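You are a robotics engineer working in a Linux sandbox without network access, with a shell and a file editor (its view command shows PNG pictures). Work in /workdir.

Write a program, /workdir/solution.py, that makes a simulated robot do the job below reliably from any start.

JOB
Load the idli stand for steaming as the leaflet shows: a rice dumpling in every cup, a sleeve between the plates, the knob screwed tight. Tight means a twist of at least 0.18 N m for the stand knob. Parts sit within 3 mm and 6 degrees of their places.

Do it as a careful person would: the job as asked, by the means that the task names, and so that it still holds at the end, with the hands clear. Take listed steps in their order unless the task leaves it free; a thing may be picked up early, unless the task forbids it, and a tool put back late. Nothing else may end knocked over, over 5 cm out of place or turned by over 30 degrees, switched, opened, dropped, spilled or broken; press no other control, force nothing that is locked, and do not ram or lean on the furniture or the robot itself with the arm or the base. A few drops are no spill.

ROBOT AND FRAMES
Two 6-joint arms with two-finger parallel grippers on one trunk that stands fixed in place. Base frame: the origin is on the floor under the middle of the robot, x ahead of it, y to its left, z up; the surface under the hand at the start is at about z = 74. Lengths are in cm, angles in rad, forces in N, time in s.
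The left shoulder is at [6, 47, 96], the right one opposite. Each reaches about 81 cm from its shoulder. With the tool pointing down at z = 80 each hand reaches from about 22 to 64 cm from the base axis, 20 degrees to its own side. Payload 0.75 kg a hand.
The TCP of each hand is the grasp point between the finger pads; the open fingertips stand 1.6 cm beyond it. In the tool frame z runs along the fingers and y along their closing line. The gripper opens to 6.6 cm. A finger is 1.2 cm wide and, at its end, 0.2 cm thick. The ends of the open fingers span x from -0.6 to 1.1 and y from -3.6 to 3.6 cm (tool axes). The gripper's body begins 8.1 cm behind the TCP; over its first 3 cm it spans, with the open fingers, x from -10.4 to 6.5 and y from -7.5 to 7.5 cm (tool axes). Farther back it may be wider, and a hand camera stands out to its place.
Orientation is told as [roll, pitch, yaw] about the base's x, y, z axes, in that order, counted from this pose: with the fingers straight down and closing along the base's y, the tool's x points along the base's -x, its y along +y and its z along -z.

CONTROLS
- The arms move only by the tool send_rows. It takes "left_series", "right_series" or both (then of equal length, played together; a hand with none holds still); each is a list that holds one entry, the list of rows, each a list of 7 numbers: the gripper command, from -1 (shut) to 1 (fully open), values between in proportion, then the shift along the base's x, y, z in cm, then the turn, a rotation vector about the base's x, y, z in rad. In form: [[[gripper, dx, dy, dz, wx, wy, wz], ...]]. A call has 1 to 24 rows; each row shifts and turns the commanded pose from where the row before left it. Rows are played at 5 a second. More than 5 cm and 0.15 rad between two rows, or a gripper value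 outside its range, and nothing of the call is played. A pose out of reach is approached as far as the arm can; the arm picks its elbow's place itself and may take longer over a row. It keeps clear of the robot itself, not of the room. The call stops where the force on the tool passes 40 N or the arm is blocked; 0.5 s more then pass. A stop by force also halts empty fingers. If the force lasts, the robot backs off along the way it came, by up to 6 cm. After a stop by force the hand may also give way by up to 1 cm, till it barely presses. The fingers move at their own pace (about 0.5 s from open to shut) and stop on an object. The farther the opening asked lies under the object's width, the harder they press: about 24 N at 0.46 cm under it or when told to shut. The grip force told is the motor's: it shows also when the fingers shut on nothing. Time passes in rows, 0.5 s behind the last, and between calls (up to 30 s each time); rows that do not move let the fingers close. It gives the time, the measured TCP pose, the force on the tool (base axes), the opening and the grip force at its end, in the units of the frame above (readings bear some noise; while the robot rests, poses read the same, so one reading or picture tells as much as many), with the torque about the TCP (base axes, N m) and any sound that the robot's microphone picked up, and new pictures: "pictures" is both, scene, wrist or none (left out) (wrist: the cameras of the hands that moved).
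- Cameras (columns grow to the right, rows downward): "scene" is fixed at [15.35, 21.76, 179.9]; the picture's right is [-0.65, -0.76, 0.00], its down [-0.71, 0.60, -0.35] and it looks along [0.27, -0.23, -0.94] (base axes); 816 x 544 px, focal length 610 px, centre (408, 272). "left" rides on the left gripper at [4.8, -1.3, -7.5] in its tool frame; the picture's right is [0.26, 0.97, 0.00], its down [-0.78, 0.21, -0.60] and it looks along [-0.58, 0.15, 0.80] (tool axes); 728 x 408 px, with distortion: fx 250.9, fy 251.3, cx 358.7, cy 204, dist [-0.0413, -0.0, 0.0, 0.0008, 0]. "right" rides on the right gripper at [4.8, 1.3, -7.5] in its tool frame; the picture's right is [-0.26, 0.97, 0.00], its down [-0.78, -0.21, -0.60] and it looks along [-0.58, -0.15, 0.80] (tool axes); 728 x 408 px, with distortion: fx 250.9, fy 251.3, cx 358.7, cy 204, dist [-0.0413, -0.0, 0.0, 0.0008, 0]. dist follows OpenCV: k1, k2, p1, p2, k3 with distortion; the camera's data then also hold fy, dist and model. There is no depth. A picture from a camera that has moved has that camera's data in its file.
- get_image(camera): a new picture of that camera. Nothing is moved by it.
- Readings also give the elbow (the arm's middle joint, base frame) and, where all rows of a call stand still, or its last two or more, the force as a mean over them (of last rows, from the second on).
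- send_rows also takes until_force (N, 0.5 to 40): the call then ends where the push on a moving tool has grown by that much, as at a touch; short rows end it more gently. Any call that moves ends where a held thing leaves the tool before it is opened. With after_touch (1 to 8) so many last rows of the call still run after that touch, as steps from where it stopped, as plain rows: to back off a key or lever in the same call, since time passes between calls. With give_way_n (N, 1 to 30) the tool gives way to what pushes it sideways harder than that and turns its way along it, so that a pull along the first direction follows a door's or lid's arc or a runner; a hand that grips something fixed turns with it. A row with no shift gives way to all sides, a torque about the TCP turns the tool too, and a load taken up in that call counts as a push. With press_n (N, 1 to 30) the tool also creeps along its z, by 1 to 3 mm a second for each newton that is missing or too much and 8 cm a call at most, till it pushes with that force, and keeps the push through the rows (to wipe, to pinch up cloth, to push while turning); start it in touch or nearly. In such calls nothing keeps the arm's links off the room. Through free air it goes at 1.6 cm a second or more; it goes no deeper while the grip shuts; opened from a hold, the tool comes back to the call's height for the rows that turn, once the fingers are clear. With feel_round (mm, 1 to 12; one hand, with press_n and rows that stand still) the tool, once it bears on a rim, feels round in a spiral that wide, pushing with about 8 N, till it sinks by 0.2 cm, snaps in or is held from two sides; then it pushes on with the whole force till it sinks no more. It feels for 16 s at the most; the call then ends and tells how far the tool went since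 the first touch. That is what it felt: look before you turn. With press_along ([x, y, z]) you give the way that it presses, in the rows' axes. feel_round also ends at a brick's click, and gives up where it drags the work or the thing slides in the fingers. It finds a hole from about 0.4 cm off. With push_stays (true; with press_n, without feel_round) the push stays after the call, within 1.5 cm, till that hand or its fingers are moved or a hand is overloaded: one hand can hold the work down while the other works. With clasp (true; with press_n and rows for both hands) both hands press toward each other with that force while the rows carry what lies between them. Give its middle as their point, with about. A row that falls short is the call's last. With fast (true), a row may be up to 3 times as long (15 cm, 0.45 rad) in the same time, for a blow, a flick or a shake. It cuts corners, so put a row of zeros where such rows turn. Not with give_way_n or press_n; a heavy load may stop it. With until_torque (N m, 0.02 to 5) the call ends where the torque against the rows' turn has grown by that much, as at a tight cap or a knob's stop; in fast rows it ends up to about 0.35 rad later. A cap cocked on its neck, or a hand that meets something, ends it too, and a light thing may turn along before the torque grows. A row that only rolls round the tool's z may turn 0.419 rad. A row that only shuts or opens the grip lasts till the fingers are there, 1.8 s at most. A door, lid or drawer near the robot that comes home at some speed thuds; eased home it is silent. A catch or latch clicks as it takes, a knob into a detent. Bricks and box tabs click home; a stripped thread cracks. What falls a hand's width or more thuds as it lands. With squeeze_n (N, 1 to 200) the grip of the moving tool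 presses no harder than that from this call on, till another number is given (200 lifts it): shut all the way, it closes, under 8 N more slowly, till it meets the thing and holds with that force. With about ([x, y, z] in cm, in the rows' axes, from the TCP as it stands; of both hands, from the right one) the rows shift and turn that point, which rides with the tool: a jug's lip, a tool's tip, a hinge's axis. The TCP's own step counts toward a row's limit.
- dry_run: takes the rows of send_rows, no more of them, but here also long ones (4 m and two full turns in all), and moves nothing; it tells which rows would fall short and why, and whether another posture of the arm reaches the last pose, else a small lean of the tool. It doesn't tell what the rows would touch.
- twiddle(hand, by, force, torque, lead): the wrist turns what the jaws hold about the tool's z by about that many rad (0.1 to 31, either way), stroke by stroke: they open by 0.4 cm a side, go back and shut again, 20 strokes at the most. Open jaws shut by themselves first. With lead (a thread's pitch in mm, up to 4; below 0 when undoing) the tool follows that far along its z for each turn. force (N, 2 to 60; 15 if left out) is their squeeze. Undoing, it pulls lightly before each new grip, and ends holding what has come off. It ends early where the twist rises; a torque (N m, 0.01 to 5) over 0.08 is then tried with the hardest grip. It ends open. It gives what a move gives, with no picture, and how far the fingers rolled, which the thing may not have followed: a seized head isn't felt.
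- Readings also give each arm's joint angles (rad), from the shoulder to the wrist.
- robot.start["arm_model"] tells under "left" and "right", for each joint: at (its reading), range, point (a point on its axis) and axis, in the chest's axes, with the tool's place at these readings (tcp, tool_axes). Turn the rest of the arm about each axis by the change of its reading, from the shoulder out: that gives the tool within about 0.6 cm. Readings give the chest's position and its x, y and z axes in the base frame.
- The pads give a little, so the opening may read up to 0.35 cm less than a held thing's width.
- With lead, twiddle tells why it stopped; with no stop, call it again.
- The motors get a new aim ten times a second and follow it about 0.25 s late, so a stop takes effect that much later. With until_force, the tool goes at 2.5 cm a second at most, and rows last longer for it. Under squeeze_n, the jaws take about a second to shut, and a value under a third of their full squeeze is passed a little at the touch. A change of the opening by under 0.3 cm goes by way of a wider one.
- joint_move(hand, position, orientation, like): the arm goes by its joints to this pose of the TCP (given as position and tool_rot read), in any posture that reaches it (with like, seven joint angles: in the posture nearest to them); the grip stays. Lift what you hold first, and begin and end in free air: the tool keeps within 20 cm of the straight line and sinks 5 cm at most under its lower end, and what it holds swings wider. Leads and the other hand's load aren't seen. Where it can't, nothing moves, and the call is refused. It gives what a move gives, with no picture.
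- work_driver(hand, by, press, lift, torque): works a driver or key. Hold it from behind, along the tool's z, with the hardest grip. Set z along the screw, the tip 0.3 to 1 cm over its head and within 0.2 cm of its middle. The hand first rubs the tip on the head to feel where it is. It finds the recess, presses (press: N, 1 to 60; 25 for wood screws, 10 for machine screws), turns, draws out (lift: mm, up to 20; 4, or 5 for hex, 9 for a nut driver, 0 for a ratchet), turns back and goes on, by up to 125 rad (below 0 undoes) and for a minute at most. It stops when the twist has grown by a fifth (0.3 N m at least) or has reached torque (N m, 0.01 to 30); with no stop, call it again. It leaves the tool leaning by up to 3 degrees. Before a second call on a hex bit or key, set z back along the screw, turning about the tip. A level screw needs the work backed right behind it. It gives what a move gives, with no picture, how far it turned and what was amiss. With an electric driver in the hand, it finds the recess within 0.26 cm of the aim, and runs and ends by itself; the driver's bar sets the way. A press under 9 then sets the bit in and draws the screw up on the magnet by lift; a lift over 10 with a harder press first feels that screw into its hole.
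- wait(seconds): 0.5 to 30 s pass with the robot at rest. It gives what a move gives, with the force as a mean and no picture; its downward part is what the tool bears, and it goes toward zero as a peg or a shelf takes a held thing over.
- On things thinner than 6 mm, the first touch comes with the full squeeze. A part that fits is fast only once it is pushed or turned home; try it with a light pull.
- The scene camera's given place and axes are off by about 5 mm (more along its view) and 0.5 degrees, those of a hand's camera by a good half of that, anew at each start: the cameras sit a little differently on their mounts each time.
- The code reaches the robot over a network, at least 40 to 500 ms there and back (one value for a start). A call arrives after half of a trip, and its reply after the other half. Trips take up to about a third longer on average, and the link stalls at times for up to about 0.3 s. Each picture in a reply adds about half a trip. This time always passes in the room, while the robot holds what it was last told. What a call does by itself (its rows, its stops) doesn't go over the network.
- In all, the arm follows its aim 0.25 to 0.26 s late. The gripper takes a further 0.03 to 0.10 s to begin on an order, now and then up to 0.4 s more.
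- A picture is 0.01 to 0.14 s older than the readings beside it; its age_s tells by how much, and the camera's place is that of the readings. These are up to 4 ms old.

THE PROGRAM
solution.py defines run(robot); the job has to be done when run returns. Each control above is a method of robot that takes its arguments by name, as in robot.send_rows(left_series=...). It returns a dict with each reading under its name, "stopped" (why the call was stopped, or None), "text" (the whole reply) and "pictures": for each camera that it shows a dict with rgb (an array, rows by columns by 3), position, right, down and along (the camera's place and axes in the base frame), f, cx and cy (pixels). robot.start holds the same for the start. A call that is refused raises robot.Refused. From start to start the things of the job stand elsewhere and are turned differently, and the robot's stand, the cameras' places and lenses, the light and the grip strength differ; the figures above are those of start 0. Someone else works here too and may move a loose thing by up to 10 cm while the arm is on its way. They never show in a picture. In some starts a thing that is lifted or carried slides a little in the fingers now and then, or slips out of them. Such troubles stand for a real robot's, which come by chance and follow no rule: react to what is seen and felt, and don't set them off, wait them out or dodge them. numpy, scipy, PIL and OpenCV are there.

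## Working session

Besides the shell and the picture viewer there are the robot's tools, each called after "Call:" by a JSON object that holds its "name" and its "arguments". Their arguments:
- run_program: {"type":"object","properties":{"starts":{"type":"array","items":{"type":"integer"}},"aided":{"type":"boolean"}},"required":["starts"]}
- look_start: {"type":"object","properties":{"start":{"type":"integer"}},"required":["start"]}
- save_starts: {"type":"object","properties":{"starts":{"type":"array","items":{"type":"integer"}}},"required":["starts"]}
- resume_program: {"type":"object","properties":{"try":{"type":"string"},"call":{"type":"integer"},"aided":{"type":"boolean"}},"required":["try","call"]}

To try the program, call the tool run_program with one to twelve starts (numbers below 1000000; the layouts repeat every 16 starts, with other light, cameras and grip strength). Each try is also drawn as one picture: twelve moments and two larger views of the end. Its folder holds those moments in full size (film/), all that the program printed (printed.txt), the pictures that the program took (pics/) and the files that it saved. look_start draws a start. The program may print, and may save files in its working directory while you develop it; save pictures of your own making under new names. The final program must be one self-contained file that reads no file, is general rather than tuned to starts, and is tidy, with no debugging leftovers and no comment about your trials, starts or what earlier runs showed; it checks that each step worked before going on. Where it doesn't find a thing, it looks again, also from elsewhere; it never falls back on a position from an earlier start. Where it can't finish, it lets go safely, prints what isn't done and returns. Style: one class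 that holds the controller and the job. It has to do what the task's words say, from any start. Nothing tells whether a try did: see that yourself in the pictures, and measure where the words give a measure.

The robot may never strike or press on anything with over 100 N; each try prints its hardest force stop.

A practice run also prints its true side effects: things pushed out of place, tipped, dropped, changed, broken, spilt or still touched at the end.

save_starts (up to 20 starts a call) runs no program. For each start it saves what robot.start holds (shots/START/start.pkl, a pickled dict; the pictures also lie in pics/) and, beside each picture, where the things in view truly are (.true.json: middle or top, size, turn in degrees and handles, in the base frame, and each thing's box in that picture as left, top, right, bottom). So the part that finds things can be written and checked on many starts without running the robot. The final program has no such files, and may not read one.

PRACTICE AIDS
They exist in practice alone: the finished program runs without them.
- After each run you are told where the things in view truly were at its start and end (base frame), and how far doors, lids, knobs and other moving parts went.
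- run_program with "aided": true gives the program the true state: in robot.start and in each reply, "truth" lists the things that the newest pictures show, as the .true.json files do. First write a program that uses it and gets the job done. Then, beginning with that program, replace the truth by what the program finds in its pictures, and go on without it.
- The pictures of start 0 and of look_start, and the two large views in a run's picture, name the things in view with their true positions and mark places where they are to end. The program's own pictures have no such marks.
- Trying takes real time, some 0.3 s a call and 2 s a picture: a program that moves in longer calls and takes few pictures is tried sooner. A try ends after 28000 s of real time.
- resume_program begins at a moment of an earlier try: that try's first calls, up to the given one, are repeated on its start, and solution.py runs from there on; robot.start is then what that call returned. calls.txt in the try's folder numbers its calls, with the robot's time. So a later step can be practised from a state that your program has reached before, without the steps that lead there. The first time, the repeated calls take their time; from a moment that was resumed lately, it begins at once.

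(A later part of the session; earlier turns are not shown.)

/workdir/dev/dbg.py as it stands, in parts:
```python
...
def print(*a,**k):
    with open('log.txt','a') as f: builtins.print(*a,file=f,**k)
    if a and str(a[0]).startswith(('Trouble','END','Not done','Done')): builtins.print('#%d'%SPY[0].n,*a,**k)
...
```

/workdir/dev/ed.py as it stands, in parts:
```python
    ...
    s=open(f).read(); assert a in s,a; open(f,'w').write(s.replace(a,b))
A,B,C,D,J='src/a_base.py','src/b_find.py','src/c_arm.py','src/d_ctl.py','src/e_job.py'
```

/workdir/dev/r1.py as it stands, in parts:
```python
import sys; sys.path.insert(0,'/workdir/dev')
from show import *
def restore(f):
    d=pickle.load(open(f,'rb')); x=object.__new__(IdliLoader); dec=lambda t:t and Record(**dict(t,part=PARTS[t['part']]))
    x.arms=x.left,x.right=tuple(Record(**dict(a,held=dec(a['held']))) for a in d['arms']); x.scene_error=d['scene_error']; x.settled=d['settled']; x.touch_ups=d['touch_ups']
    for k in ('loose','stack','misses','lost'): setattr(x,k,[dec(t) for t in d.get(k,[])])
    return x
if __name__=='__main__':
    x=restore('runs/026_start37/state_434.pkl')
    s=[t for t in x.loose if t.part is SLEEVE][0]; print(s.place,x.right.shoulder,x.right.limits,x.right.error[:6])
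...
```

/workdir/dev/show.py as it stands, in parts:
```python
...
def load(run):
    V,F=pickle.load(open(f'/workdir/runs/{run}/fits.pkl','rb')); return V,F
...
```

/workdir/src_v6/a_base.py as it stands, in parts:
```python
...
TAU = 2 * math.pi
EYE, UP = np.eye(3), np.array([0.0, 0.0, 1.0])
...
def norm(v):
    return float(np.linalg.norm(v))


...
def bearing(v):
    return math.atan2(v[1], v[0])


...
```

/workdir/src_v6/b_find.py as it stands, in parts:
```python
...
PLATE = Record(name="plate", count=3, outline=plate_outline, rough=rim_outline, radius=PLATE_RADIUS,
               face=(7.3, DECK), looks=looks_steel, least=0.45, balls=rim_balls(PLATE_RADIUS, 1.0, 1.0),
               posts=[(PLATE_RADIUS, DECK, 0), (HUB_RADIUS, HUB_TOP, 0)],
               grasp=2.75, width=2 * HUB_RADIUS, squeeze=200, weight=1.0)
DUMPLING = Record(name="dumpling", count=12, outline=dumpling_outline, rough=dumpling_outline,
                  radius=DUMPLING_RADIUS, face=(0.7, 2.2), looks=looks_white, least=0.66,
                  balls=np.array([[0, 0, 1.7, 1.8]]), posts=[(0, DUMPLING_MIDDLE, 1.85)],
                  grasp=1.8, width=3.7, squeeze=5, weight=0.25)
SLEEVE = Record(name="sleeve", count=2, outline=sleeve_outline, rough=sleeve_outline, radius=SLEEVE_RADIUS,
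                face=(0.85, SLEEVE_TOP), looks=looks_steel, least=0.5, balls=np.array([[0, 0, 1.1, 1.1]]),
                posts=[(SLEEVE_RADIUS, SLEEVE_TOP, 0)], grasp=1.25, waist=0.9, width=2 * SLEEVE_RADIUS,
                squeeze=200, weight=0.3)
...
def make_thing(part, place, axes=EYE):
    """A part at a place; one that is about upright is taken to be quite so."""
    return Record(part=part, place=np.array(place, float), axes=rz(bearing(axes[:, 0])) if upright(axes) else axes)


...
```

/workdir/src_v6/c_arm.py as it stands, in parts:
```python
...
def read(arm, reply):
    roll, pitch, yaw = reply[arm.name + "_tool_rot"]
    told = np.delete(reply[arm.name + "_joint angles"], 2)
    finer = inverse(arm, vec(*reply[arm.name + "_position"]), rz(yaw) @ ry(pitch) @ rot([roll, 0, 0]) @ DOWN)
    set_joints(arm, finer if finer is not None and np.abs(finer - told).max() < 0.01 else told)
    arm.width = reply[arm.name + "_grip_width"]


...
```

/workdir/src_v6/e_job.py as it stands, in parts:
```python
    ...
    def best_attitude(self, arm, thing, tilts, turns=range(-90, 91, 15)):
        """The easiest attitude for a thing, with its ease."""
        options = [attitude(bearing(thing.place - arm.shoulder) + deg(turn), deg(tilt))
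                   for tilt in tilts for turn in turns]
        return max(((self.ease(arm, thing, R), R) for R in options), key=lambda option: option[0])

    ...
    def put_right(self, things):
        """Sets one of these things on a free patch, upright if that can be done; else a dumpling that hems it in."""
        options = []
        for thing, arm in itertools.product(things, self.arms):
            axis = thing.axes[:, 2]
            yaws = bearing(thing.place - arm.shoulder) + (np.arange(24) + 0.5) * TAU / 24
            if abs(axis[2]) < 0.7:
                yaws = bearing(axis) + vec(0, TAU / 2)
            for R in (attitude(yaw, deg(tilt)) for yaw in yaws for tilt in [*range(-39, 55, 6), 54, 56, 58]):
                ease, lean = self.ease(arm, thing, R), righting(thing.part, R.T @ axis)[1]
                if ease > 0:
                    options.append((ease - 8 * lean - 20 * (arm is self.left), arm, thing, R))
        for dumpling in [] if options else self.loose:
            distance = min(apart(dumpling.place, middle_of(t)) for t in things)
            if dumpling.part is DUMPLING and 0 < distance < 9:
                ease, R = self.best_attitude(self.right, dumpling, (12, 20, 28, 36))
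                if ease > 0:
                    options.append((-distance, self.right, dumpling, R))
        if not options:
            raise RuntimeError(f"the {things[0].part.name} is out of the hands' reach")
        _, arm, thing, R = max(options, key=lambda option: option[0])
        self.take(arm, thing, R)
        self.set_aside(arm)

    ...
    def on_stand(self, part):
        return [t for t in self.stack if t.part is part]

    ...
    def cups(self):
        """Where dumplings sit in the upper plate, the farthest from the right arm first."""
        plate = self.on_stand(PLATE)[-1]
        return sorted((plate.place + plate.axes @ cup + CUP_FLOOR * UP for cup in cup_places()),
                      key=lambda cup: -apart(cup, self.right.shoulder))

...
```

```bash
cd /workdir && cat dev/ed.py && python3 - <<'E'
import sys; sys.path.insert(0,'dev')
from ed import *
s=open('src/e_job.py').read()
s=s.replace("yaws = bearing(thing.place - arm.shoulder) + (np.arange(24) + 0.5) * TAU / 24","yaws = bearing(thing.place - arm.shoulder) + np.arange(36) * TAU / 36")
s=s.replace("for tilt in [*range(-39, 55, 6), 54, 56, 58]):","for tilt in [*range(-36, 55, 6), 57, 60]):")
open('src/e_job.py','w').write(s)
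E
./mk.sh dev/e14.py; cat > dev/r3.py <<'E'
import sys,time; sys.path.insert(0,'/workdir/dev')
from r1 import *
x=restore('runs/026_start37/state_434.pkl')
def take(arm,t,R): print(arm.name,t.part.name,t.place,np.degrees(bearing(R[:,2])),np.degrees(math.acos(-R[2,2])))
x.take=take; x.set_aside=lambda arm:None
t=time.time(); x.put_right([t for t in x.loose if t.part is SLEEVE]); print(time.time()-t)
x=restore('runs/026_start32/state_347.pkl')
import show
for grasp,drop in [(1.8,.9),(1.8,.5),(2.1,.25)]:
    DUMPLING.grasp=grasp
    x.stack=[t for t in x.stack if not (t.part is DUMPLING and t.place[2]>x.on_stand(PLATE)[-1].place[2])]
    row=[]
    for cup in x.cups():
        seat=make_thing(DUMPLING,cup+drop*UP)
        row.append([round(x.best_attitude(x.right,seat,[tilt],range(-120,121,10))[0],2) for tilt in (12,20,28,36)])
        x.stack.append(make_thing(DUMPLING,cup))
    print(grasp,drop,row)
E
python3 dev/r3.py; head -12 dev/show.py
```

```text
def sub(f,a,b,new):
    s=open(f).read(); i=s.index(a); j=s.index(b,i) if b else len(s); open(f,'w').write(s[:i]+new+s[j:])
def rep(f,a,b):
    s=open(f).read(); assert a in s,a; open(f,'w').write(s.replace(a,b))
A,B,C,D,J='src/a_base.py','src/b_find.py','src/c_arm.py','src/d_ctl.py','src/e_job.py'
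right sleeve [65.3  -0.66 74.88] 28.003595148411062 57.00000000000001
0.07147026062011719
1.8 0.9 [[np.float64(3.27), np.float64(2.66), -0.11, -0.01], [np.float64(3.18), np.float64(3.13), np.float64(3.09), np.float64(3.06)], [np.float64(3.17), np.float64(3.14), np.float64(3.1), np.float64(3.05)], [np.float64(3.3), np.float64(3.16), np.float64(3.03), np.float64(2.93)]]
1.8 0.5 [[np.float64(3.27), np.float64(2.33), -0.19, -0.19], [np.float64(3.16), np.float64(3.13), np.float64(3.09), np.float64(3.05)], [np.float64(3.17), np.float64(3.14), np.float64(3.1), np.float64(3.05)], [np.float64(3.3), np.float64(3.16), np.float64(3.02), np.float64(2.92)]]
2.1 0.25 [[np.float64(3.27), np.float64(2.37), -0.17, -0.16], [np.float64(3.16), np.float64(3.13), np.float64(3.09), np.float64(3.05)], [np.float64(3.17), np.float64(3.14), np.float64(3.1), np.float64(3.05)], [np.float64(3.3), np.float64(3.16), np.float64(3.02), np.float64(2.92)]]
import sys; sys.path.insert(0,'/workdir/dev')
from u2 import *
import u2
PARTS={p.name:p for p in (STAND,PLATE,DUMPLING,SLEEVE,KNOB)}
def load(run):
    V,F=pickle.load(open(f'/workdir/runs/{run}/fits.pkl','rb')); return V,F
def view_of(V,n,hidden=None):
    pic,pos,ax=V[n]; pic=dict(pic,rgb=cv2.imdecode(pic['png'],1)); v=make_view(pic,pos,ax)
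    if hidden is not None: v.hidden=np.unpackbits(hidden)[:v.hidden.size].reshape(v.hidden.shape)
    return v
def overlay(V,F,n,k=1,r=None):
    fs=[f for f in F if f[0]==n]; v=view_of(V,n); im=cv2.resize(rgb_of(v),None,fx=k,fy=k,interpolation=cv2.INTER_CUBIC); im=(255*(im/255.)**.8).astype(np.uint8); c=None
```

Call:
{"name": "run_program", "arguments": {"starts": [48,51,53,54,56,57,58,59,60,61,62,63], "aided": true}}

```text
start 48: the program ran to its end; ended at 1414 s after 726 calls; force stops 0; side effects: none; picture: runs/027_start48/film.png
truly, at the start (base frame, cm): idli stand middle [52.9, 3.6, 82.2], turned 20.0 degrees; idli plate middle [48.5, 42.5, 76.5], turned 90.0 degrees; rice dumpling middle [42.7, -15.4, 76.6], turned 96.0 degrees; rice dumpling middle [43.6, -21.7, 76.6], turned 146.0 degrees; rice dumpling middle [44.0, -28.1, 76.6], turned -164.0 degrees; rice dumpling middle [44.9, -34.5, 76.6], turned -114.0 degrees; spacer sleeve middle [63.8, -14.6, 75.8], turned 96.0 degrees; idli plate middle [48.5, 25.5, 76.5], turned 107.0 degrees; rice dumpling middle [49.1, -15.0, 76.6], turned 116.0 degrees; rice dumpling middle [50.1, -21.4, 76.6], turned 166.0 degrees; rice dumpling middle [50.5, -27.8, 76.6], turned -144.0 degrees; rice dumpling middle [51.4, -34.1, 76.6], turned -94.0 degrees; spacer sleeve middle [64.0, -20.4, 75.8], turned 64.0 degrees; idli plate middle [62.7, 34.0, 76.5], turned 124.0 degrees; rice dumpling middle [55.6, -14.7, 76.6], turned 136.0 degrees; rice dumpling middle [56.6, -21.0, 76.6], turned -174.0 degrees
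truly, at the end (base frame, cm): idli stand middle [31.4, -2.0, 82.2], turned 8.0 degrees; idli plate middle [31.5, -2.0, 77.4], turned 60.0 degrees; rice dumpling middle [27.1, -3.0, 87.7], turned 106.0 degrees; rice dumpling middle [32.5, -6.5, 87.7], turned 116.0 degrees; rice dumpling middle [35.7, -0.7, 87.7], turned -161.0 degrees; idli plate middle [31.4, -2.0, 82.4], turned 105.0 degrees; rice dumpling middle [29.2, -5.9, 82.7], turned 137.0 degrees; rice dumpling middle [35.3, -4.1, 82.7], turned -54.0 degrees; idli plate middle [31.4, -2.0, 87.4], turned 60.0 degrees; rice dumpling middle [27.2, -3.2, 77.7], turned 166.0 degrees; rice dumpling middle [32.7, -6.4, 77.7], turned -144.0 degrees; stand knob middle [31.4, -2.0, 90.6], turned 122.0 degrees; dumpling board middle [54.2, -24.2, 74.4], turned -84.0 degrees; plate board middle [55.5, 34.0, 74.4], turned -90.0 degrees
#96 Trouble: the right arm was stopped.
#151 Trouble: the right arm was stopped.
#197 Trouble: the dumpling is not where it was.
#209 Trouble: the dumpling is not where it was.
#221 Trouble: the dumpling is not where it was.
#233 Trouble: the dumpling is not where it was.
#245 Trouble: the dumpling is not where it was.
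#257 Trouble: the dumpling is not where it was.
#269 Trouble: the dumpling is not where it was.
#726 Done: the stand is loaded and its knob is tight.

start 51: the program ran to its end; ended at 1030 s after 616 calls; force stops 0; side effects: none; picture: runs/027_start51/film.png
truly, at the start (base frame, cm): idli stand middle [54.5, 15.4, 82.2], turned -64.0 degrees; idli plate middle [48.5, 52.5, 76.5], turned 90.0 degrees; rice dumpling middle [44.5, -3.4, 76.6], turned 91.0 degrees; rice dumpling middle [44.9, -9.7, 76.6], turned 141.0 degrees; rice dumpling middle [44.7, -16.2, 76.6], turned -169.0 degrees; rice dumpling middle [45.1, -22.5, 76.6], turned -119.0 degrees; spacer sleeve middle [65.6, -4.3, 75.8], turned 91.0 degrees; idli plate middle [48.5, 35.5, 76.5], turned 107.0 degrees; rice dumpling middle [51.0, -3.5, 76.6], turned 111.0 degrees; rice dumpling middle [51.4, -9.9, 76.6], turned 161.0 degrees; rice dumpling middle [51.2, -16.3, 76.6], turned -149.0 degrees; rice dumpling middle [51.6, -22.7, 76.6], turned -99.0 degrees; spacer sleeve middle [65.7, -11.3, 75.8], turned 91.0 degrees; idli plate middle [62.7, 44.0, 76.5], turned 124.0 degrees; rice dumpling middle [57.5, -3.7, 76.6], turned 131.0 degrees; rice dumpling middle [57.9, -10.1, 76.6], turned -179.0 degrees
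truly, at the end (base frame, cm): idli stand middle [30.2, -2.2, 82.2], turned -83.0 degrees; idli plate middle [30.2, -2.3, 77.4], turned 60.0 degrees; rice dumpling middle [26.0, -3.3, 87.7], turned 16.0 degrees; rice dumpling middle [29.1, 2.2, 87.7], turned 141.0 degrees; rice dumpling middle [31.4, -6.5, 87.7], turned -142.0 degrees; rice dumpling middle [34.6, -0.9, 87.7], turned -105.0 degrees; idli plate middle [30.3, -2.2, 82.4], turned 105.0 degrees; rice dumpling middle [28.1, -6.1, 82.7], turned 124.0 degrees; rice dumpling middle [34.1, -4.5, 82.7], turned -134.0 degrees; idli plate middle [30.2, -2.3, 87.4], turned 61.0 degrees; rice dumpling middle [31.3, -6.6, 77.7], turned -104.0 degrees; stand knob middle [30.2, -2.2, 90.6], turned -10.0 degrees; dumpling board middle [55.3, -13.0, 74.4], turned -89.0 degrees
#616 Done: the stand is loaded and its knob is tight.

start 53: the program ran to its end; ended at 1011 s after 641 calls; force stops 0; side effects: none; picture: runs/027_start53/film.png
truly, at the start (base frame, cm): idli stand middle [55.1, 14.2, 82.2], turned -66.0 degrees; idli plate middle [48.5, 52.5, 76.5], turned 90.0 degrees; rice dumpling middle [43.3, -1.4, 76.6], turned 89.0 degrees; rice dumpling middle [43.5, -7.8, 76.6], turned 139.0 degrees; rice dumpling middle [43.1, -14.2, 76.6], turned -171.0 degrees; rice dumpling middle [43.2, -20.6, 76.6], turned -121.0 degrees; spacer sleeve middle [64.3, -3.2, 75.8], turned 89.0 degrees; idli plate middle [48.5, 35.5, 76.5], turned 107.0 degrees; rice dumpling middle [49.8, -1.8, 76.6], turned 109.0 degrees; rice dumpling middle [50.0, -8.2, 76.6], turned 159.0 degrees; rice dumpling middle [49.6, -14.6, 76.6], turned -151.0 degrees; rice dumpling middle [49.7, -21.0, 76.6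], turned -101.0 degrees; spacer sleeve middle [64.2, -10.2, 75.8], turned 89.0 degrees; idli plate middle [62.7, 44.0, 76.5], turned 124.0 degrees; rice dumpling middle [56.3, -2.3, 76.6], turned 129.0 degrees; rice dumpling middle [56.5, -8.7, 76.6], turned 179.0 degrees
truly, at the end (base frame, cm): idli stand middle [30.9, -2.5, 82.2], turned -84.0 degrees; idli plate middle [30.9, -2.5, 77.4], turned 59.0 degrees; rice dumpling middle [35.2, -1.6, 87.7], turned -23.0 degrees; rice dumpling middle [30.0, 1.7, 87.7], turned 95.0 degrees; rice dumpling middle [32.0, -7.0, 87.7], turned -148.0 degrees; rice dumpling middle [26.5, -3.7, 87.7], turned -104.0 degrees; idli plate middle [30.9, -2.6, 82.4], turned 104.0 degrees; rice dumpling middle [28.5, -6.5, 82.7], turned -132.0 degrees; rice dumpling middle [34.7, -4.9, 82.7], turned -28.0 degrees; idli plate middle [30.9, -2.6, 87.4], turned 58.0 degrees; rice dumpling middle [26.6, -3.6, 77.7], turned 165.0 degrees; rice dumpling middle [32.0, -6.9, 77.7], turned -109.0 degrees; stand knob middle [30.9, -2.5, 90.6], turned 157.0 degrees; dumpling board middle [53.7, -11.5, 74.4], turned -91.0 degrees
#456 Trouble: the knob is not where it was.
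#641 Done: the stand is loaded and its knob is tight.

start 54: the program ran to its end; ended at 1046 s after 638 calls; force stops 0; side effects: none; picture: runs/027_start54/film.png
truly, at the start (base frame, cm): idli stand middle [52.5, 11.4, 82.2], turned -85.0 degrees; idli plate middle [48.5, 47.5, 76.5], turned 90.0 degrees; rice dumpling middle [42.7, -4.7, 76.6], turned -173.0 degrees; rice dumpling middle [44.0, -11.1, 76.6], turned 139.0 degrees; rice dumpling middle [43.6, -17.5, 76.6], turned -171.0 degrees; rice dumpling middle [43.7, -23.9, 76.6], turned -121.0 degrees; spacer sleeve middle [64.9, -6.5, 75.8], turned 89.0 degrees; idli plate middle [48.5, 30.5, 76.5], turned 107.0 degrees; rice dumpling middle [50.3, -5.1, 76.6], turned 109.0 degrees; rice dumpling middle [50.5, -11.5, 76.6], turned 159.0 degrees; rice dumpling middle [50.0, -17.9, 76.6], turned -151.0 degrees; rice dumpling middle [50.2, -24.3, 76.6], turned -101.0 degrees; spacer sleeve middle [64.7, -13.5, 75.8], turned 89.0 degrees; idli plate middle [62.7, 39.0, 76.5], turned 124.0 degrees; rice dumpling middle [56.8, -5.6, 76.6], turned 129.0 degrees; rice dumpling middle [57.0, -12.0, 76.6], turned 179.0 degrees
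truly, at the end (base frame, cm): idli stand middle [30.5, -2.0, 82.2], turned -103.0 degrees; idli plate middle [30.5, -2.1, 77.4], turned 60.0 degrees; rice dumpling middle [26.2, -3.2, 87.7], turned 117.0 degrees; rice dumpling middle [34.9, -0.9, 87.7], turned 123.0 degrees; rice dumpling middle [31.7, -6.2, 87.7], turned -143.0 degrees; rice dumpling middle [29.3, 2.4, 87.7], turned -80.0 degrees; idli plate middle [30.6, -2.1, 82.4], turned 106.0 degrees; rice dumpling middle [34.5, -4.3, 82.7], turned 172.0 degrees; rice dumpling middle [28.4, -6.0, 82.7], turned -125.0 degrees; idli plate middle [30.5, -2.0, 87.4], turned 61.0 degrees; rice dumpling middle [31.7, -6.2, 77.7], turned -48.0 degrees; stand knob middle [30.5, -2.0, 90.6], turned -149.0 degrees; dumpling board middle [54.2, -14.8, 74.4], turned -91.0 degrees
#638 Done: the stand is loaded and its knob is tight.

start 56: the program ran to its end; ended at 1028 s after 657 calls; force stops 0; side effects: none; picture: runs/027_start56/film.png
truly, at the start (base frame, cm): idli stand middle [55.6, 3.1, 82.2], turned -103.0 degrees; idli plate middle [48.5, 42.5, 76.5], turned 90.0 degrees; rice dumpling middle [43.9, -12.7, 76.6], turned 86.0 degrees; rice dumpling middle [43.8, -19.1, 76.6], turned 136.0 degrees; rice dumpling middle [43.0, -25.4, 76.6], turned -174.0 degrees; rice dumpling middle [41.8, -31.4, 76.6], turned 30.0 degrees; spacer sleeve middle [64.9, -15.6, 75.8], turned 86.0 degrees; idli plate middle [48.5, 25.5, 76.5], turned 107.0 degrees; rice dumpling middle [50.4, -13.4, 76.6], turned 106.0 degrees; rice dumpling middle [50.2, -19.9, 76.6], turned 156.0 degrees; rice dumpling middle [49.5, -26.2, 76.6], turned -154.0 degrees; rice dumpling middle [49.3, -32.6,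 76.6], turned -104.0 degrees; spacer sleeve middle [64.4, -22.6, 75.8], turned 86.0 degrees; idli plate middle [62.7, 34.0, 76.5], turned 124.0 degrees; rice dumpling middle [56.9, -14.2, 76.6], turned 126.0 degrees; rice dumpling middle [56.7, -20.6, 76.6], turned 176.0 degrees
truly, at the end (base frame, cm): idli stand middle [30.7, -1.5, 82.2], turned -123.0 degrees; idli plate middle [30.6, -1.5, 77.4], turned 50.0 degrees; rice dumpling middle [30.3, 2.9, 87.7], turned 69.0 degrees; rice dumpling middle [35.0, -0.8, 87.6], turned 137.0 degrees; rice dumpling middle [26.2, -1.9, 87.7], turned 140.0 degrees; rice dumpling middle [31.1, -6.1, 87.7], turned 137.0 degrees; idli plate middle [30.7, -1.5, 82.4], turned 95.0 degrees; rice dumpling middle [34.3, -4.3, 82.7], turned -140.0 degrees; rice dumpling middle [27.9, -4.9, 82.7], turned -72.0 degrees; idli plate middle [30.7, -1.5, 87.4], turned 50.0 degrees; rice dumpling middle [31.1, -5.9, 77.7], turned -110.0 degrees; stand knob middle [30.7, -1.5, 90.6], turned 72.0 degrees; dumpling board middle [53.8, -23.3, 74.4], turned -94.0 degrees; plate board middle [55.5, 34.0, 74.4], turned -90.0 degrees
#657 Done: the stand is loaded and its knob is tight.

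start 57: the program ran to its end; ended at 1081 s after 652 calls; force stops 0; side effects: none; picture: runs/027_start57/film.png
truly, at the start (base frame, cm): idli stand middle [53.2, 7.1, 82.2], turned -76.0 degrees; idli plate middle [48.5, 42.5, 76.5], turned 90.0 degrees; rice dumpling middle [44.2, -9.1, 76.6], turned 88.0 degrees; rice dumpling middle [44.2, -15.5, 76.6], turned 138.0 degrees; rice dumpling middle [43.7, -21.9, 76.6], turned -172.0 degrees; rice dumpling middle [43.7, -28.3, 76.6], turned -122.0 degrees; spacer sleeve middle [65.2, -11.4, 75.8], turned 88.0 degrees; idli plate middle [48.5, 25.5, 76.5], turned 107.0 degrees; rice dumpling middle [50.7, -9.7, 76.6], turned 108.0 degrees; rice dumpling middle [50.7, -16.1, 76.6], turned 158.0 degrees; rice dumpling middle [50.2, -22.5, 76.6], turned -152.0 degrees; rice dumpling middle [50.2, -28.9, 76.6], turned -102.0 degrees; spacer sleeve middle [64.9, -18.4, 75.8], turned 88.0 degrees; idli plate middle [62.7, 34.0, 76.5], turned 124.0 degrees; rice dumpling middle [57.2, -10.2, 76.6], turned 128.0 degrees; rice dumpling middle [57.2, -16.6, 76.6], turned 178.0 degrees
truly, at the end (base frame, cm): idli stand middle [28.6, -4.9, 82.2], turned -124.0 degrees; idli plate middle [28.6, -5.0, 77.4], turned 27.0 degrees; rice dumpling middle [30.1, -0.9, 87.7], turned 36.0 degrees; rice dumpling middle [32.9, -6.3, 87.7], turned 112.0 degrees; rice dumpling middle [24.4, -3.5, 87.7], turned 112.0 degrees; rice dumpling middle [27.4, -9.1, 87.7], turned 166.0 degrees; idli plate middle [28.7, -4.9, 82.4], turned 72.0 degrees; rice dumpling middle [27.2, -9.2, 77.7], turned 101.0 degrees; rice dumpling middle [30.7, -9.0, 82.7], turned -157.0 degrees; idli plate middle [28.6,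 -4.9, 87.4], turned 26.0 degrees; stand knob middle [28.6, -4.9, 90.6], turned -121.0 degrees; dumpling board middle [54.4, -19.4, 74.4], turned -92.0 degrees; plate board middle [55.5, 34.0, 74.4], turned -90.0 degrees
#143 Trouble: the dumpling is not where it was.
#652 Done: the stand is loaded and its knob is tight.

start 58: the program ran to its end; ended at 1007 s after 618 calls; force stops 0; side effects: none; picture: runs/027_start58/film.png
truly, at the start (base frame, cm): idli stand middle [54.5, 9.9, 82.2], turned -79.0 degrees; idli plate middle [48.5, 47.5, 76.5], turned 90.0 degrees; rice dumpling middle [43.3, -6.0, 76.6], turned 89.0 degrees; rice dumpling middle [43.5, -12.4, 76.6], turned 139.0 degrees; rice dumpling middle [43.2, -18.8, 76.6], turned -171.0 degrees; rice dumpling middle [43.4, -25.2, 76.6], turned -121.0 degrees; spacer sleeve middle [64.4, -7.7, 75.8], turned 89.0 degrees; idli plate middle [48.5, 30.5, 76.5], turned 107.0 degrees; rice dumpling middle [49.8, -6.4, 76.6], turned 109.0 degrees; rice dumpling middle [50.0, -12.8, 76.6], turned 159.0 degrees; rice dumpling middle [49.6, -19.2, 76.6], turned -151.0 degrees; rice dumpling middle [49.9, -25.6, 76.6], turned -101.0 degrees; spacer sleeve middle [62.9, -16.2, 75.8], turned 174.0 degrees; idli plate middle [62.7, 39.0, 76.5], turned 124.0 degrees; rice dumpling middle [56.3, -6.8, 76.6], turned 129.0 degrees; rice dumpling middle [56.5, -13.2, 76.6], turned 179.0 degrees
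truly, at the end (base frame, cm): idli stand middle [30.8, -2.0, 82.2], turned -95.0 degrees; idli plate middle [30.8, -2.0, 77.4], turned 62.0 degrees; rice dumpling middle [29.5, 2.2, 87.7], turned 31.0 degrees; rice dumpling middle [34.8, -0.8, 87.7], turned 129.0 degrees; rice dumpling middle [26.5, -3.3, 87.7], turned -153.0 degrees; rice dumpling middle [32.2, -6.4, 87.7], turned -145.0 degrees; idli plate middle [30.9, -1.9, 82.4], turned 108.0 degrees; rice dumpling middle [35.0, -3.9, 82.7], turned 173.0 degrees; rice dumpling middle [28.8, -5.9, 82.7], turned -122.0 degrees; idli plate middle [30.8, -2.0, 87.4], turned 62.0 degrees; rice dumpling middle [32.2, -6.3, 77.7], turned -152.0 degrees; stand knob middle [30.8, -2.0, 90.6], turned -85.0 degrees; dumpling board middle [53.8, -16.1, 74.4], turned -91.0 degrees
#618 Done: the stand is loaded and its knob is tight.

start 59: the program ran to its end; ended at 1207 s after 668 calls; force stops 0; side effects: none; picture: runs/027_start59/film.png
truly, at the start (base frame, cm): idli stand middle [61.3, 5.3, 82.2], turned -99.0 degrees; idli plate middle [48.5, 42.5, 76.5], turned 90.0 degrees; rice dumpling middle [42.7, -10.8, 76.6], turned 93.0 degrees; rice dumpling middle [43.4, -17.2, 76.6], turned 143.0 degrees; rice dumpling middle [43.5, -23.6, 76.6], turned -167.0 degrees; rice dumpling middle [44.2, -30.0, 76.6], turned -117.0 degrees; spacer sleeve middle [63.9, -10.9, 75.8], turned 93.0 degrees; idli plate middle [48.5, 25.5, 76.5], turned 107.0 degrees; rice dumpling middle [49.2, -10.7, 76.6], turned 113.0 degrees; rice dumpling middle [49.9, -17.1, 76.6], turned 163.0 degrees; rice dumpling middle [50.0, -23.5, 76.6], turned -147.0 degrees; rice dumpling middle [50.7, -29.9,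 76.6], turned -97.0 degrees; spacer sleeve middle [64.3, -17.9, 75.8], turned 93.0 degrees; idli plate middle [62.7, 34.0, 76.5], turned 124.0 degrees; rice dumpling middle [55.8, -10.6, 76.6], turned 133.0 degrees; rice dumpling middle [56.4, -17.0, 76.6], turned -177.0 degrees
truly, at the end (base frame, cm): idli stand middle [31.2, -3.6, 82.2], turned 166.0 degrees; idli plate middle [31.2, -3.7, 77.4], turned 51.0 degrees; rice dumpling middle [31.7, -8.1, 87.7], turned 61.0 degrees; rice dumpling middle [26.7, -4.0, 87.7], turned 150.0 degrees; rice dumpling middle [35.7, -3.2, 87.7], turned 149.0 degrees; rice dumpling middle [30.8, 0.8, 87.7], turned -153.0 degrees; idli plate middle [31.2, -3.7, 82.4], turned 95.0 degrees; rice dumpling middle [28.3, -7.3, 82.7], turned 125.0 degrees; rice dumpling middle [34.7, -6.8, 82.7], turned -134.0 degrees; idli plate middle [31.2, -3.7, 87.4], turned 51.0 degrees; rice dumpling middle [31.8, -8.1, 77.7], turned 145.0 degrees; stand knob middle [31.2, -3.6, 90.6], turned -90.0 degrees; dumpling board middle [53.9, -20.1, 74.4], turned -87.0 degrees; plate board middle [55.5, 34.0, 74.4], turned -90.0 degrees
#261 Trouble: the right arm was stopped.
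#492 Trouble: the right arm was stopped.
#668 Done: the stand is loaded and its knob is tight.

start 60: the program ran to its end; ended at 984 s after 607 calls; force stops 0; side effects: none; picture: runs/027_start60/film.png
truly, at the start (base frame, cm): idli stand middle [53.8, 3.8, 82.2], turned 87.0 degrees; idli plate middle [48.5, 42.5, 76.5], turned 90.0 degrees; rice dumpling middle [44.4, -9.9, 76.6], turned 89.0 degrees; rice dumpling middle [44.6, -16.3, 76.6], turned 139.0 degrees; rice dumpling middle [44.2, -22.6, 76.6], turned -171.0 degrees; rice dumpling middle [44.4, -29.1, 76.6], turned -121.0 degrees; spacer sleeve middle [65.4, -11.6, 75.8], turned 89.0 degrees; idli plate middle [48.5, 25.5, 76.5], turned 107.0 degrees; rice dumpling middle [50.9, -10.2, 76.6], turned 109.0 degrees; rice dumpling middle [51.1, -16.7, 76.6], turned 159.0 degrees; rice dumpling middle [50.7, -23.0, 76.6], turned -151.0 degrees; rice dumpling middle [50.9, -29.5, 76.6], turned -101.0 degrees; spacer sleeve middle [65.3, -18.6, 75.8], turned 89.0 degrees; idli plate middle [62.7, 34.0, 76.5], turned 124.0 degrees; rice dumpling middle [57.3, -10.6, 76.6], turned 129.0 degrees; rice dumpling middle [57.6, -17.1, 76.6], turned 179.0 degrees
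truly, at the end (base frame, cm): idli stand middle [31.1, -3.6, 82.2], turned 66.0 degrees; idli plate middle [31.1, -3.7, 77.4], turned 52.0 degrees; rice dumpling middle [31.6, -8.1, 87.7], turned 59.0 degrees; rice dumpling middle [35.6, -3.0, 87.7], turned 140.0 degrees; rice dumpling middle [26.6, -4.1, 87.7], turned -157.0 degrees; rice dumpling middle [30.6, 0.9, 87.7], turned -151.0 degrees; idli plate middle [31.1, -3.7, 82.4], turned 97.0 degrees; rice dumpling middle [34.6, -6.3, 82.7], turned 168.0 degrees; rice dumpling middle [28.2, -7.1, 82.7], turned -127.0 degrees; idli plate middle [31.1, -3.6, 87.4], turned 52.0 degrees; rice dumpling middle [31.7, -8.1, 77.7], turned -167.0 degrees; stand knob middle [31.1, -3.6, 90.6], turned -120.0 degrees; dumpling board middle [54.8, -19.9, 74.4], turned -91.0 degrees; plate board middle [55.5, 34.0, 74.4], turned -90.0 degrees
#607 Done: the stand is loaded and its knob is tight.

start 61: the program ran to its end; ended at 1069 s after 659 calls; force stops 0; side effects: none; picture: runs/027_start61/film.png
truly, at the start (base frame, cm): idli stand middle [55.8, 5.6, 82.2], turned -87.0 degrees; idli plate middle [47.9, 40.7, 76.5], turned 92.0 degrees; rice dumpling middle [44.5, -12.1, 76.6], turned 89.0 degrees; rice dumpling middle [44.6, -18.5, 76.6], turned 139.0 degrees; rice dumpling middle [44.2, -24.9, 76.6], turned -171.0 degrees; rice dumpling middle [44.3, -31.3, 76.6], turned -121.0 degrees; spacer sleeve middle [67.1, -12.4, 75.8], turned 157.0 degrees; idli plate middle [48.6, 23.7, 76.5], turned 109.0 degrees; rice dumpling middle [51.0, -12.5, 76.6], turned 109.0 degrees; rice dumpling middle [51.1, -18.9, 76.6], turned 159.0 degrees; rice dumpling middle [50.7, -25.3, 76.6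], turned -151.0 degrees; rice dumpling middle [50.8, -31.7, 76.6], turned -101.0 degrees; spacer sleeve middle [65.2, -19.5, 75.8], turned -81.0 degrees; idli plate middle [62.4, 32.8, 76.5], turned 126.0 degrees; rice dumpling middle [57.5, -13.0, 76.6], turned 129.0 degrees; rice dumpling middle [57.6, -19.4, 76.6], turned 179.0 degrees
truly, at the end (base frame, cm): idli stand middle [31.0, -3.8, 82.2], turned -121.0 degrees; idli plate middle [31.0, -3.8, 77.4], turned 28.0 degrees; rice dumpling middle [35.2, -5.1, 87.7], turned 50.0 degrees; rice dumpling middle [32.2, 0.5, 87.7], turned 148.0 degrees; rice dumpling middle [29.7, -8.1, 87.7], turned -98.0 degrees; rice dumpling middle [26.7, -2.5, 87.6], turned -43.0 degrees; idli plate middle [31.0, -3.7, 82.4], turned 73.0 degrees; rice dumpling middle [26.9, -6.0, 82.7], turned -144.0 degrees; rice dumpling middle [33.2, -7.7, 82.7], turned 18.0 degrees; idli plate middle [30.9, -3.7, 87.4], turned 28.0 degrees; rice dumpling middle [29.8, -8.0, 77.7], turned -125.0 degrees; stand knob middle [31.0, -3.8, 90.6], turned 53.0 degrees; dumpling board middle [54.8, -22.2, 74.4], turned -91.0 degrees; plate board middle [55.2, 32.5, 74.4], turned -88.0 degrees
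#659 Done: the stand is loaded and its knob is tight.

start 62: the program ran to its end; ended at 1101 s after 603 calls; force stops 0; side effects: none; picture: runs/027_start62/film.png
truly, at the start (base frame, cm): idli stand middle [54.0, 12.0, 82.2], turned 19.0 degrees; idli plate middle [48.5, 52.5, 76.5], turned 90.0 degrees; rice dumpling middle [44.0, -3.7, 76.6], turned 90.0 degrees; rice dumpling middle [44.3, -10.1, 76.6], turned 140.0 degrees; rice dumpling middle [44.0, -16.5, 76.6], turned -170.0 degrees; rice dumpling middle [44.4, -22.9, 76.6], turned -120.0 degrees; spacer sleeve middle [65.1, -5.0, 75.8], turned 90.0 degrees; idli plate middle [48.5, 35.5, 76.5], turned 107.0 degrees; rice dumpling middle [50.5, -4.0, 76.6], turned 110.0 degrees; rice dumpling middle [50.8, -10.4, 76.6], turned 160.0 degrees; rice dumpling middle [50.5, -16.8, 76.6], turned -150.0 degrees; rice dumpling middle [50.9, -23.2, 76.6], turned -100.0 degrees; spacer sleeve middle [65.1, -12.0, 75.8], turned 90.0 degrees; idli plate middle [62.7, 44.0, 76.5], turned 124.0 degrees; rice dumpling middle [57.0, -4.2, 76.6], turned 130.0 degrees; rice dumpling middle [57.3, -10.6, 76.6], turned -180.0 degrees
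truly, at the end (base frame, cm): idli stand middle [30.8, -2.6, 82.2], turned 5.0 degrees; idli plate middle [30.8, -2.7, 77.4], turned 61.0 degrees; rice dumpling middle [35.1, -1.4, 87.6], turned 14.0 degrees; rice dumpling middle [32.0, -6.9, 87.7], turned 118.0 degrees; rice dumpling middle [29.5, 1.8, 87.6], turned -134.0 degrees; rice dumpling middle [28.6, -6.6, 82.7], turned -151.0 degrees; idli plate middle [30.8, -2.7, 82.4], turned 106.0 degrees; rice dumpling middle [26.6, -3.9, 87.7], turned -74.0 degrees; idli plate middle [30.7, -2.7, 87.4], turned 61.0 degrees; rice dumpling middle [32.0, -6.9, 77.7], turned -138.0 degrees; stand knob middle [30.8, -2.6, 90.6], turned -90.0 degrees; dumpling board middle [54.6, -13.5, 74.4], turned -90.0 degrees
#603 Done: the stand is loaded and its knob is tight.

start 63: the program ran to its end; ended at 1092 s after 699 calls; force stops 0; side effects: none; picture: runs/027_start63/film.png
truly, at the start (base frame, cm): idli stand middle [55.5, 6.8, 82.2], turned -84.0 degrees; idli plate middle [48.5, 42.5, 76.5], turned 90.0 degrees; rice dumpling middle [43.8, -11.6, 76.6], turned 93.0 degrees; rice dumpling middle [44.5, -18.0, 76.6], turned 143.0 degrees; rice dumpling middle [44.6, -24.4, 76.6], turned -167.0 degrees; rice dumpling middle [45.3, -30.8, 76.6], turned -117.0 degrees; spacer sleeve middle [65.0, -11.8, 75.8], turned 93.0 degrees; idli plate middle [48.5, 25.5, 76.5], turned 107.0 degrees; rice dumpling middle [50.3, -11.6, 76.6], turned 113.0 degrees; rice dumpling middle [51.0, -17.9, 76.6], turned 163.0 degrees; rice dumpling middle [51.1, -24.3, 76.6], turned -147.0 degrees; rice dumpling middle [51.8, -30.7, 76.6], turned -97.0 degrees; spacer sleeve middle [65.4, -18.8, 75.8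], turned 93.0 degrees; idli plate middle [62.7, 34.0, 76.5], turned 124.0 degrees; rice dumpling middle [57.7, -9.8, 76.6], turned -36.0 degrees; rice dumpling middle [57.5, -17.8, 76.6], turned -177.0 degrees
truly, at the end (base frame, cm): idli stand middle [30.7, -2.8, 82.2], turned -99.0 degrees; idli plate middle [30.7, -2.8, 77.4], turned 60.0 degrees; rice dumpling middle [26.3, -3.9, 87.7], turned 74.0 degrees; rice dumpling middle [32.0, -7.0, 87.7], turned 172.0 degrees; rice dumpling middle [29.5, 1.7, 87.7], turned 167.0 degrees; rice dumpling middle [34.8, -1.5, 87.6], turned -152.0 degrees; idli plate middle [30.7, -2.8, 82.4], turned 107.0 degrees; rice dumpling middle [28.6, -6.7, 82.7], turned 137.0 degrees; rice dumpling middle [34.5, -4.8, 82.8], turned -22.0 degrees; idli plate middle [30.7, -2.8, 87.4], turned 61.0 degrees; rice dumpling middle [31.9, -7.1, 77.7], turned -146.0 degrees; stand knob middle [30.7, -2.8, 90.6], turned 91.0 degrees; dumpling board middle [55.0, -20.9, 74.4], turned -87.0 degrees; plate board middle [55.5, 34.0, 74.4], turned -90.0 degrees
#111 Trouble: the dumpling is not where it was.
#253 Trouble: the right arm was stopped.
#272 Trouble: the right arm was stopped.
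#699 Done: the stand is loaded and its knob is tight.
```

```bash
cd /workdir && cat dev/cen.py && python3 dev/cen.py 027; for s in runs/027_start*; do echo $s $(grep SLOW $s/log.txt) $(grep -c centre_dumpling $s/log.txt) $(grep -c DMOVE $s/log.txt) $(grep -c "== .*turn_plate" $s/log.txt); done
```

```text
import sys,glob,re,numpy as np,math
def offs(T):
    P=[t for t in T if t[0]=='plate']; out={}
    for d in T:
        if d[0]!='dumpl': continue
        p=[p for p in P if abs(d[3]-p[3]-.3)<.6]
        if not p: continue
        p=p[0]; rel=np.array(d[1:3])-p[1:3]
        cs=[4.5*np.array([math.cos(a),math.sin(a)]) for a in np.radians(p[4]-45+90*np.arange(4))]
        k=int(np.argmin([np.linalg.norm(rel-c) for c in cs])); e=rel-cs[k]; u=cs[k]/4.5
        out[(round(p[3]),k)]=(e,e@u,e@[-u[1],u[0]],d[5],round(math.degrees(math.atan2(u[1],u[0]))))
    return out
for run in sorted(glob.glob('runs/%s_*'%sys.argv[1])):
    first={}; last={}
    for l in open(run+'/log.txt'):
        if l.startswith('T ['):
            o=offs(eval(l[2:]))
            for k,v in o.items(): first.setdefault(k,v); last[k]=v
    print(run[5:],' '.join('%d/%d:%+.2f,%+.2f%s'%(k[0],v[4],v[1],v[2],'' if np.linalg.norm(last[k][0])<.27 else '(%.2f!)'%np.linalg.norm(last[k][0])) for k,v in sorted(first.items())), 'tilt',max([v[3] for v in last.values()]+[0]))
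027_start48 77/-164:-0.01,+0.06 77/-74:+0.09,+0.04 82/63:+0.11,-0.01 82/153:-0.07,-0.10 82/-117:-0.03,+0.03 82/-27:-0.03,+0.03 87/17:+0.05,+0.18 87/107:-0.01,-0.01 87/-163:-0.16,-0.18 87/-73:+0.12,+0.05 tilt 0
027_start51 77/107:+0.03,-0.23 77/-163:-0.07,-0.21 82/62:+0.15,-0.02 82/153:-0.25,-0.19 82/-117:-0.07,+0.12 82/-28:-0.07,-0.02 87/17:-0.04,+0.21 87/107:+0.09,-0.04 87/-163:-0.13,-0.08(0.27!) 87/-73:-0.10,+0.02 tilt 0
027_start53 77/15:+0.03,-0.08 77/-165:-0.04,+0.05 77/-74:+0.09,+0.04 82/61:-0.06,-0.17 82/151:-0.28,-0.18 82/-119:-0.02,-0.03 82/-29:+0.02,+0.10 87/16:-0.04,-0.03 87/106:-0.06,-0.13 87/-164:+0.06,-0.06 87/-74:+0.02,+0.16 tilt 0
027_start54 77/16:-0.10,+0.09 77/106:-0.10,+0.09 82/62:+0.20,-0.11 82/151:-0.21,+0.09 82/-119:+0.02,+0.10 82/-28:+0.06,-0.06 87/17:-0.07,+0.11 87/107:+0.18,-0.07 87/-163:-0.04,-0.11 87/-73:-0.10,+0.02 tilt 0
027_start56 77/15:+0.18,+0.09(0.31!) 77/105:-0.13,+0.07 77/-165:-0.16,-0.02 82/150:+0.08,-0.13 82/-120:-0.02,+0.04 82/-30:+0.15,+0.14 87/15:-0.04,+0.05(0.36!) 87/105:-0.16,-0.02 87/-165:-0.04,+0.05 87/-75:-0.11,+0.17 tilt 0
027_start57 77/16:-0.01,+0.06 77/107:-0.32,-0.34 77/-73:+0.02,+0.08 82/152:-0.03,+0.11 82/-118:-0.07,-0.02 82/-28:-0.03,+0.11 87/17:+0.12,+0.05 87/107:-0.01,-0.01 87/-163:-0.07,+0.11 87/-73:+0.09,-0.04(0.27!) tilt 0
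027_start58 77/17:-0.01,-0.01 77/-163:+0.12,+0.05 77/-73:+0.02,+0.08 82/62:-0.07,-0.02 82/152:+0.02,+0.02 82/-118:-0.07,-0.02 82/-28:+0.01,+0.25 87/17:-0.01,-0.01(0.32!) 87/107:-0.10,+0.02 87/-163:-0.01,-0.01 87/-73:+0.09,-0.04 tilt 1
027_start59 77/-164:-0.09,-0.22 77/-74:-0.10,+0.09 82/60:+0.08,-0.13 82/150:-0.02,+0.04 82/-120:+0.11,+0.01 82/-30:+0.13,-0.22 87/15:+0.03,-0.08 87/105:+0.03,-0.08 87/-165:+0.03,-0.08 87/-75:-0.01,+0.14 tilt 0
027_start60 77/15:+0.06,+0.02 77/-165:+0.01,-0.17 77/-75:-0.04,+0.05 82/60:+0.11,+0.01 82/150:-0.06,-0.09 82/-120:-0.10,-0.23 82/-30:-0.16,+0.08 87/15:+0.06,+0.02 87/105:+0.06,+0.02 87/-165:+0.06,+0.02 87/-75:+0.06,+0.02 tilt 0
027_start61 77/15:+0.16,-0.01 77/106:+0.03,-0.16 77/-165:-0.09,-0.15 82/57:-0.04,-0.08 82/147:+0.05,-0.03 82/-123:+0.13,+0.03 82/-33:-0.01,+0.06 87/12:-0.03,-0.13 87/102:-0.11,-0.01 87/-168:-0.18,+0.10 87/-78:+0.13,+0.14 tilt 0
027_start62 77/16:-0.01,+0.06 77/-74:-0.13,-0.00 82/61:+0.24,+0.11 82/151:-0.11,-0.08 82/-119:-0.02,-0.03 82/-29:-0.12,+0.14 87/16:+0.12,+0.13 87/106:+0.18,+0.01 87/-164:-0.13,-0.00 87/-74:-0.10,+0.09 tilt 0
027_start63 77/16:-0.10,+0.09 77/-164:-0.16,-0.10 77/-74:-0.01,+0.06 82/61:+0.11,-0.07(0.27!) 82/151:+0.07,+0.02 82/-119:-0.07,+0.05 82/-29:-0.16,+0.01 87/17:+0.12,+0.05 87/107:+0.15,-0.17 87/-163:-0.04,-0.11 87/-73:-0.07,+0.11 tilt 65
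runs/027_start48 SLOW False 8 2 0
runs/027_start51 SLOW True 2 2 1
runs/027_start53 SLOW False 2 2 0
runs/027_start54 SLOW True 5 3 0
runs/027_start56 SLOW True 7 21 0
runs/027_start57 SLOW True 5 18 0
runs/027_start58 SLOW True 2 2 0
runs/027_start59 SLOW True 1 1 0
runs/027_start60 SLOW True 3 5 0
runs/027_start61 SLOW False 4 21 0
runs/027_start62 SLOW True 0 2 0
runs/027_start63 SLOW False 7 5 0
```

```bash
cd /workdir && cat > dev/pl2.py <<'E'
import sys,glob,pickle,numpy as np,math
np.set_printoptions(precision=2,suppress=True,linewidth=200)
def off(T):
    if not T or not T[0] or not T[1]: return None
    d,p=T; rel=np.array(d[:2])-p[:2]
    cups=[4.5*np.array([math.cos(a),math.sin(a)]) for a in np.radians(p[3]-45+90*np.arange(4))]
    return np.r_[min((rel-c for c in cups),key=np.linalg.norm),d[2]-p[2]-.3]
R=[]
for f in sorted(glob.glob('runs/%s_start*/pl.pkl'%sys.argv[1])):
    for r in pickle.load(open(f,'rb')):
        r['run']=f.split('/')[1]
        for k in ('before','open','after','after2'): r[k+'_o']=off(r.get(k))
        R.append(r)
if __name__=='__main__':
  for var in range(3):
    S=[r for r in R if r['var']==var]
    print('var',var,len(S))
    for k in ('before_o','after2_o','est1','est2','est3'):
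        a=np.array([r[k] for r in S if r.get(k) is not None])
        print('  ',k,len(a),'mean',a.mean(0),'sd',a.std(0),'rms xy %.3f'%np.sqrt((a[:,:2]**2).sum(1).mean()),'>.25:',(np.linalg.norm(a[:,:2],axis=1)>.25).sum())
    for a_,b_ in (('after2_o','before_o'),('before_o','est2'),('after2_o','est2'),('after2_o','est3')):
        a=np.array([r[a_]-r[b_] for r in S if r.get(a_) is not None and r.get(b_) is not None])
        print('  ',a_,'-',b_,len(a),'mean',a.mean(0),'sd',a.std(0))
E
python3 dev/pl2.py 027
```

```text
var 0 46
   before_o 36 mean [0.05 0.03 0.79] sd [0.11 0.11 0.12] rms xy 0.161 >.25: 2
   after2_o 36 mean [ 0.05  0.04 -0.  ] sd [0.09 0.1  0.02] rms xy 0.155 >.25: 2
   est1 46 mean [0.01 0.01 0.9 ] sd [0.07 0.09 0.09] rms xy 0.117 >.25: 2
   est2 46 mean [0.03 0.02 0.89] sd [0.06 0.09 0.11] rms xy 0.118 >.25: 0
   est3 44 mean [0.05 0.06 0.  ] sd [0.07 0.09 0.  ] rms xy 0.143 >.25: 1
   after2_o - before_o 36 mean [ 0.    0.01 -0.79] sd [0.05 0.05 0.12]
   before_o - est2 36 mean [ 0.02  0.01 -0.1 ] sd [0.09 0.05 0.04]
   after2_o - est2 36 mean [ 0.02  0.02 -0.9 ] sd [0.08 0.06 0.11]
   after2_o - est3 35 mean [-0.01 -0.03 -0.  ] sd [0.08 0.06 0.02]
var 1 49
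   before_o 42 mean [0.03 0.03 0.41] sd [0.08 0.11 0.11] rms xy 0.140 >.25: 1
   after2_o 42 mean [0.03 0.04 0.  ] sd [0.08 0.11 0.02] rms xy 0.143 >.25: 1
   est1 49 mean [ 0.01 -0.    0.49] sd [0.06 0.07 0.08] rms xy 0.094 >.25: 0
   est2 49 mean [0.02 0.02 0.48] sd [0.07 0.09 0.11] rms xy 0.118 >.25: 2
   est3 48 mean [0.05 0.05 0.  ] sd [0.08 0.07 0.  ] rms xy 0.126 >.25: 0
   after2_o - before_o 42 mean [-0.    0.02 -0.4 ] sd [0.05 0.06 0.12]
   before_o - est2 42 mean [ 0.   -0.01 -0.09] sd [0.05 0.05 0.04]
   after2_o - est2 42 mean [-0.    0.01 -0.49] sd [0.05 0.06 0.1 ]
   after2_o - est3 42 mean [-0.02 -0.01 -0.  ] sd [0.06 0.07 0.02]
var 2 49
   before_o 42 mean [0.06 0.01 0.11] sd [0.11 0.11 0.11] rms xy 0.167 >.25: 2
   after2_o 42 mean [ 0.06  0.02 -0.  ] sd [0.09 0.09 0.02] rms xy 0.146 >.25: 2
   est1 49 mean [-0.    0.01  0.23] sd [0.05 0.06 0.08] rms xy 0.077 >.25: 0
   est2 49 mean [0.02 0.02 0.21] sd [0.11 0.11 0.11] rms xy 0.161 >.25: 5
   est3 49 mean [0.05 0.05 0.  ] sd [0.08 0.09 0.  ] rms xy 0.135 >.25: 1
   after2_o - before_o 42 mean [-0.    0.01 -0.11] sd [0.05 0.05 0.11]
   before_o - est2 42 mean [ 0.03 -0.   -0.09] sd [0.1  0.08 0.07]
   after2_o - est2 42 mean [ 0.03  0.01 -0.21] sd [0.09 0.1  0.11]
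   after2_o - est3 42 mean [ 0.   -0.03 -0.01] sd [0.1  0.06 0.02]
```

```bash
cd /workdir && for r in 022 023 024 025 026; do python3 dev/cen.py $r 2>/dev/null | awk '{print $1,$(NF-1),$NF}'; done | paste - - - - ; ls runs | sed 's/_.*//' | uniq -c | tail -12; cat dev/lg.sh; for s in runs/02[5-7]_start*; do grep -H SLIP $s/log.txt; done | cut -c1-140
```

```text
022_start5 tilt 0	023_start10 tilt 0	023_start11 tilt 0	023_start2 tilt 0
023_start3 tilt 0	023_start5 tilt 0	023_start6 tilt 0	023_start7 tilt 0
023_start8 tilt 0	024_start10 tilt 0	024_start11 tilt 0	024_start2 tilt 0
024_start3 tilt 0	024_start4 tilt 0	024_start5 tilt 0	024_start6 tilt 0
024_start7 tilt 0	024_start8 tilt 0	024_start9 tilt 0	025_start10 tilt 0
025_start11 tilt 0	025_start2 tilt 0	025_start3 tilt 0	025_start4 tilt 0
025_start5 tilt 0	025_start6 tilt 0	025_start7 tilt 0	025_start8 tilt 0
025_start9 tilt 0	026_start32 tilt 0	026_start33 tilt 0	026_start34 tilt 0
026_start35 tilt 0	026_start36 tilt 0	026_start37 tilt 0	026_start38 tilt 0
026_start39 tilt 44	026_start44 tilt 0	026_start45 tilt 99	026_start46 tilt 0
026_start47 tilt 99			
      1 016
      4 017
      1 018
      1 019
      1 020
     10 021
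      1 022
      8 023
     10 024
     10 025
     12 026
     12 027
#!/bin/bash
grep -v "^T " runs/$1/log.txt | sed 's/array(//g; s/, \[0., 0., 1.\])//g; s/spacer //g; s/; the commanded pose.*//; s/  */ /g' | cut -c1-${2:-260}
runs/025_start4/log.txt:   SLIP 160.9 [20.81, 25.24, 101.48] [34.36, -21.28, 78.32]
runs/026_start32/log.txt:   SLIP 967.2 [21.57, 24.57, 101.28] [45.33, -34.53, 81.5]
runs/026_start36/log.txt:   SLIP 839.7 [20.87, 25.3, 101.32] [44.25, -28.77, 80.99]
runs/026_start36/log.txt:   SLIP 2026.3 [20.9, 25.23, 101.3] [30.34, -21.35, 90.02]
runs/026_start39/log.txt:   SLIP 830.7 [21.12, 24.83, 101.63] [30.19, -21.23, 89.82]
runs/026_start44/log.txt:   SLIP 1086.9 [20.8, 24.26, 101.63] [30.42, -15.96, 95.09]
runs/026_start45/log.txt:   SLIP 717.2 [21.77, 24.73, 101.4] [38.08, -2.73, 92.3]
runs/026_start46/log.txt:   SLIP 722.5 [21.83, 25.68, 101.34] [37.05, -2.15, 92.46]
runs/026_start47/log.txt:   SLIP 301.6 [21.4, 24.37, 101.29] [54.3, -11.1, 84.96]
runs/026_start47/log.txt:   SLIP 410.7 [21.4, 24.38, 101.3] [30.29, 1.88, 82.18]
runs/026_start47/log.txt:   SLIP 812.9 [21.37, 24.52, 101.39] [40.34, -9.26, 90.34]
runs/026_start47/log.txt:   SLIP 1139.5 [21.37, 24.68, 101.31] [44.23, -11.4, 81.82]
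runs/027_start48/log.txt:   SLIP 208.3 [21.43, 24.48, 101.31] [58.0, -33.39, 80.6]
runs/027_start48/log.txt:   SLIP 317.4 [21.4, 24.43, 101.31] [56.25, -20.57, 80.77]
runs/027_start59/log.txt:   SLIP 519.1 [21.49, 25.17, 101.42] [48.77, -26.27, 95.63]
runs/027_start59/log.txt:   SLIP 932.6 [21.23, 25.0, 101.38] [30.72, -20.28, 95.09]
runs/027_start63/log.txt:   SLIP 437.0 [21.32, 24.51, 101.22] [51.98, -30.53, 93.67]
runs/027_start63/log.txt:   SLIP 465.9 [21.32, 24.49, 101.26] [49.18, -22.06, 92.58]
```

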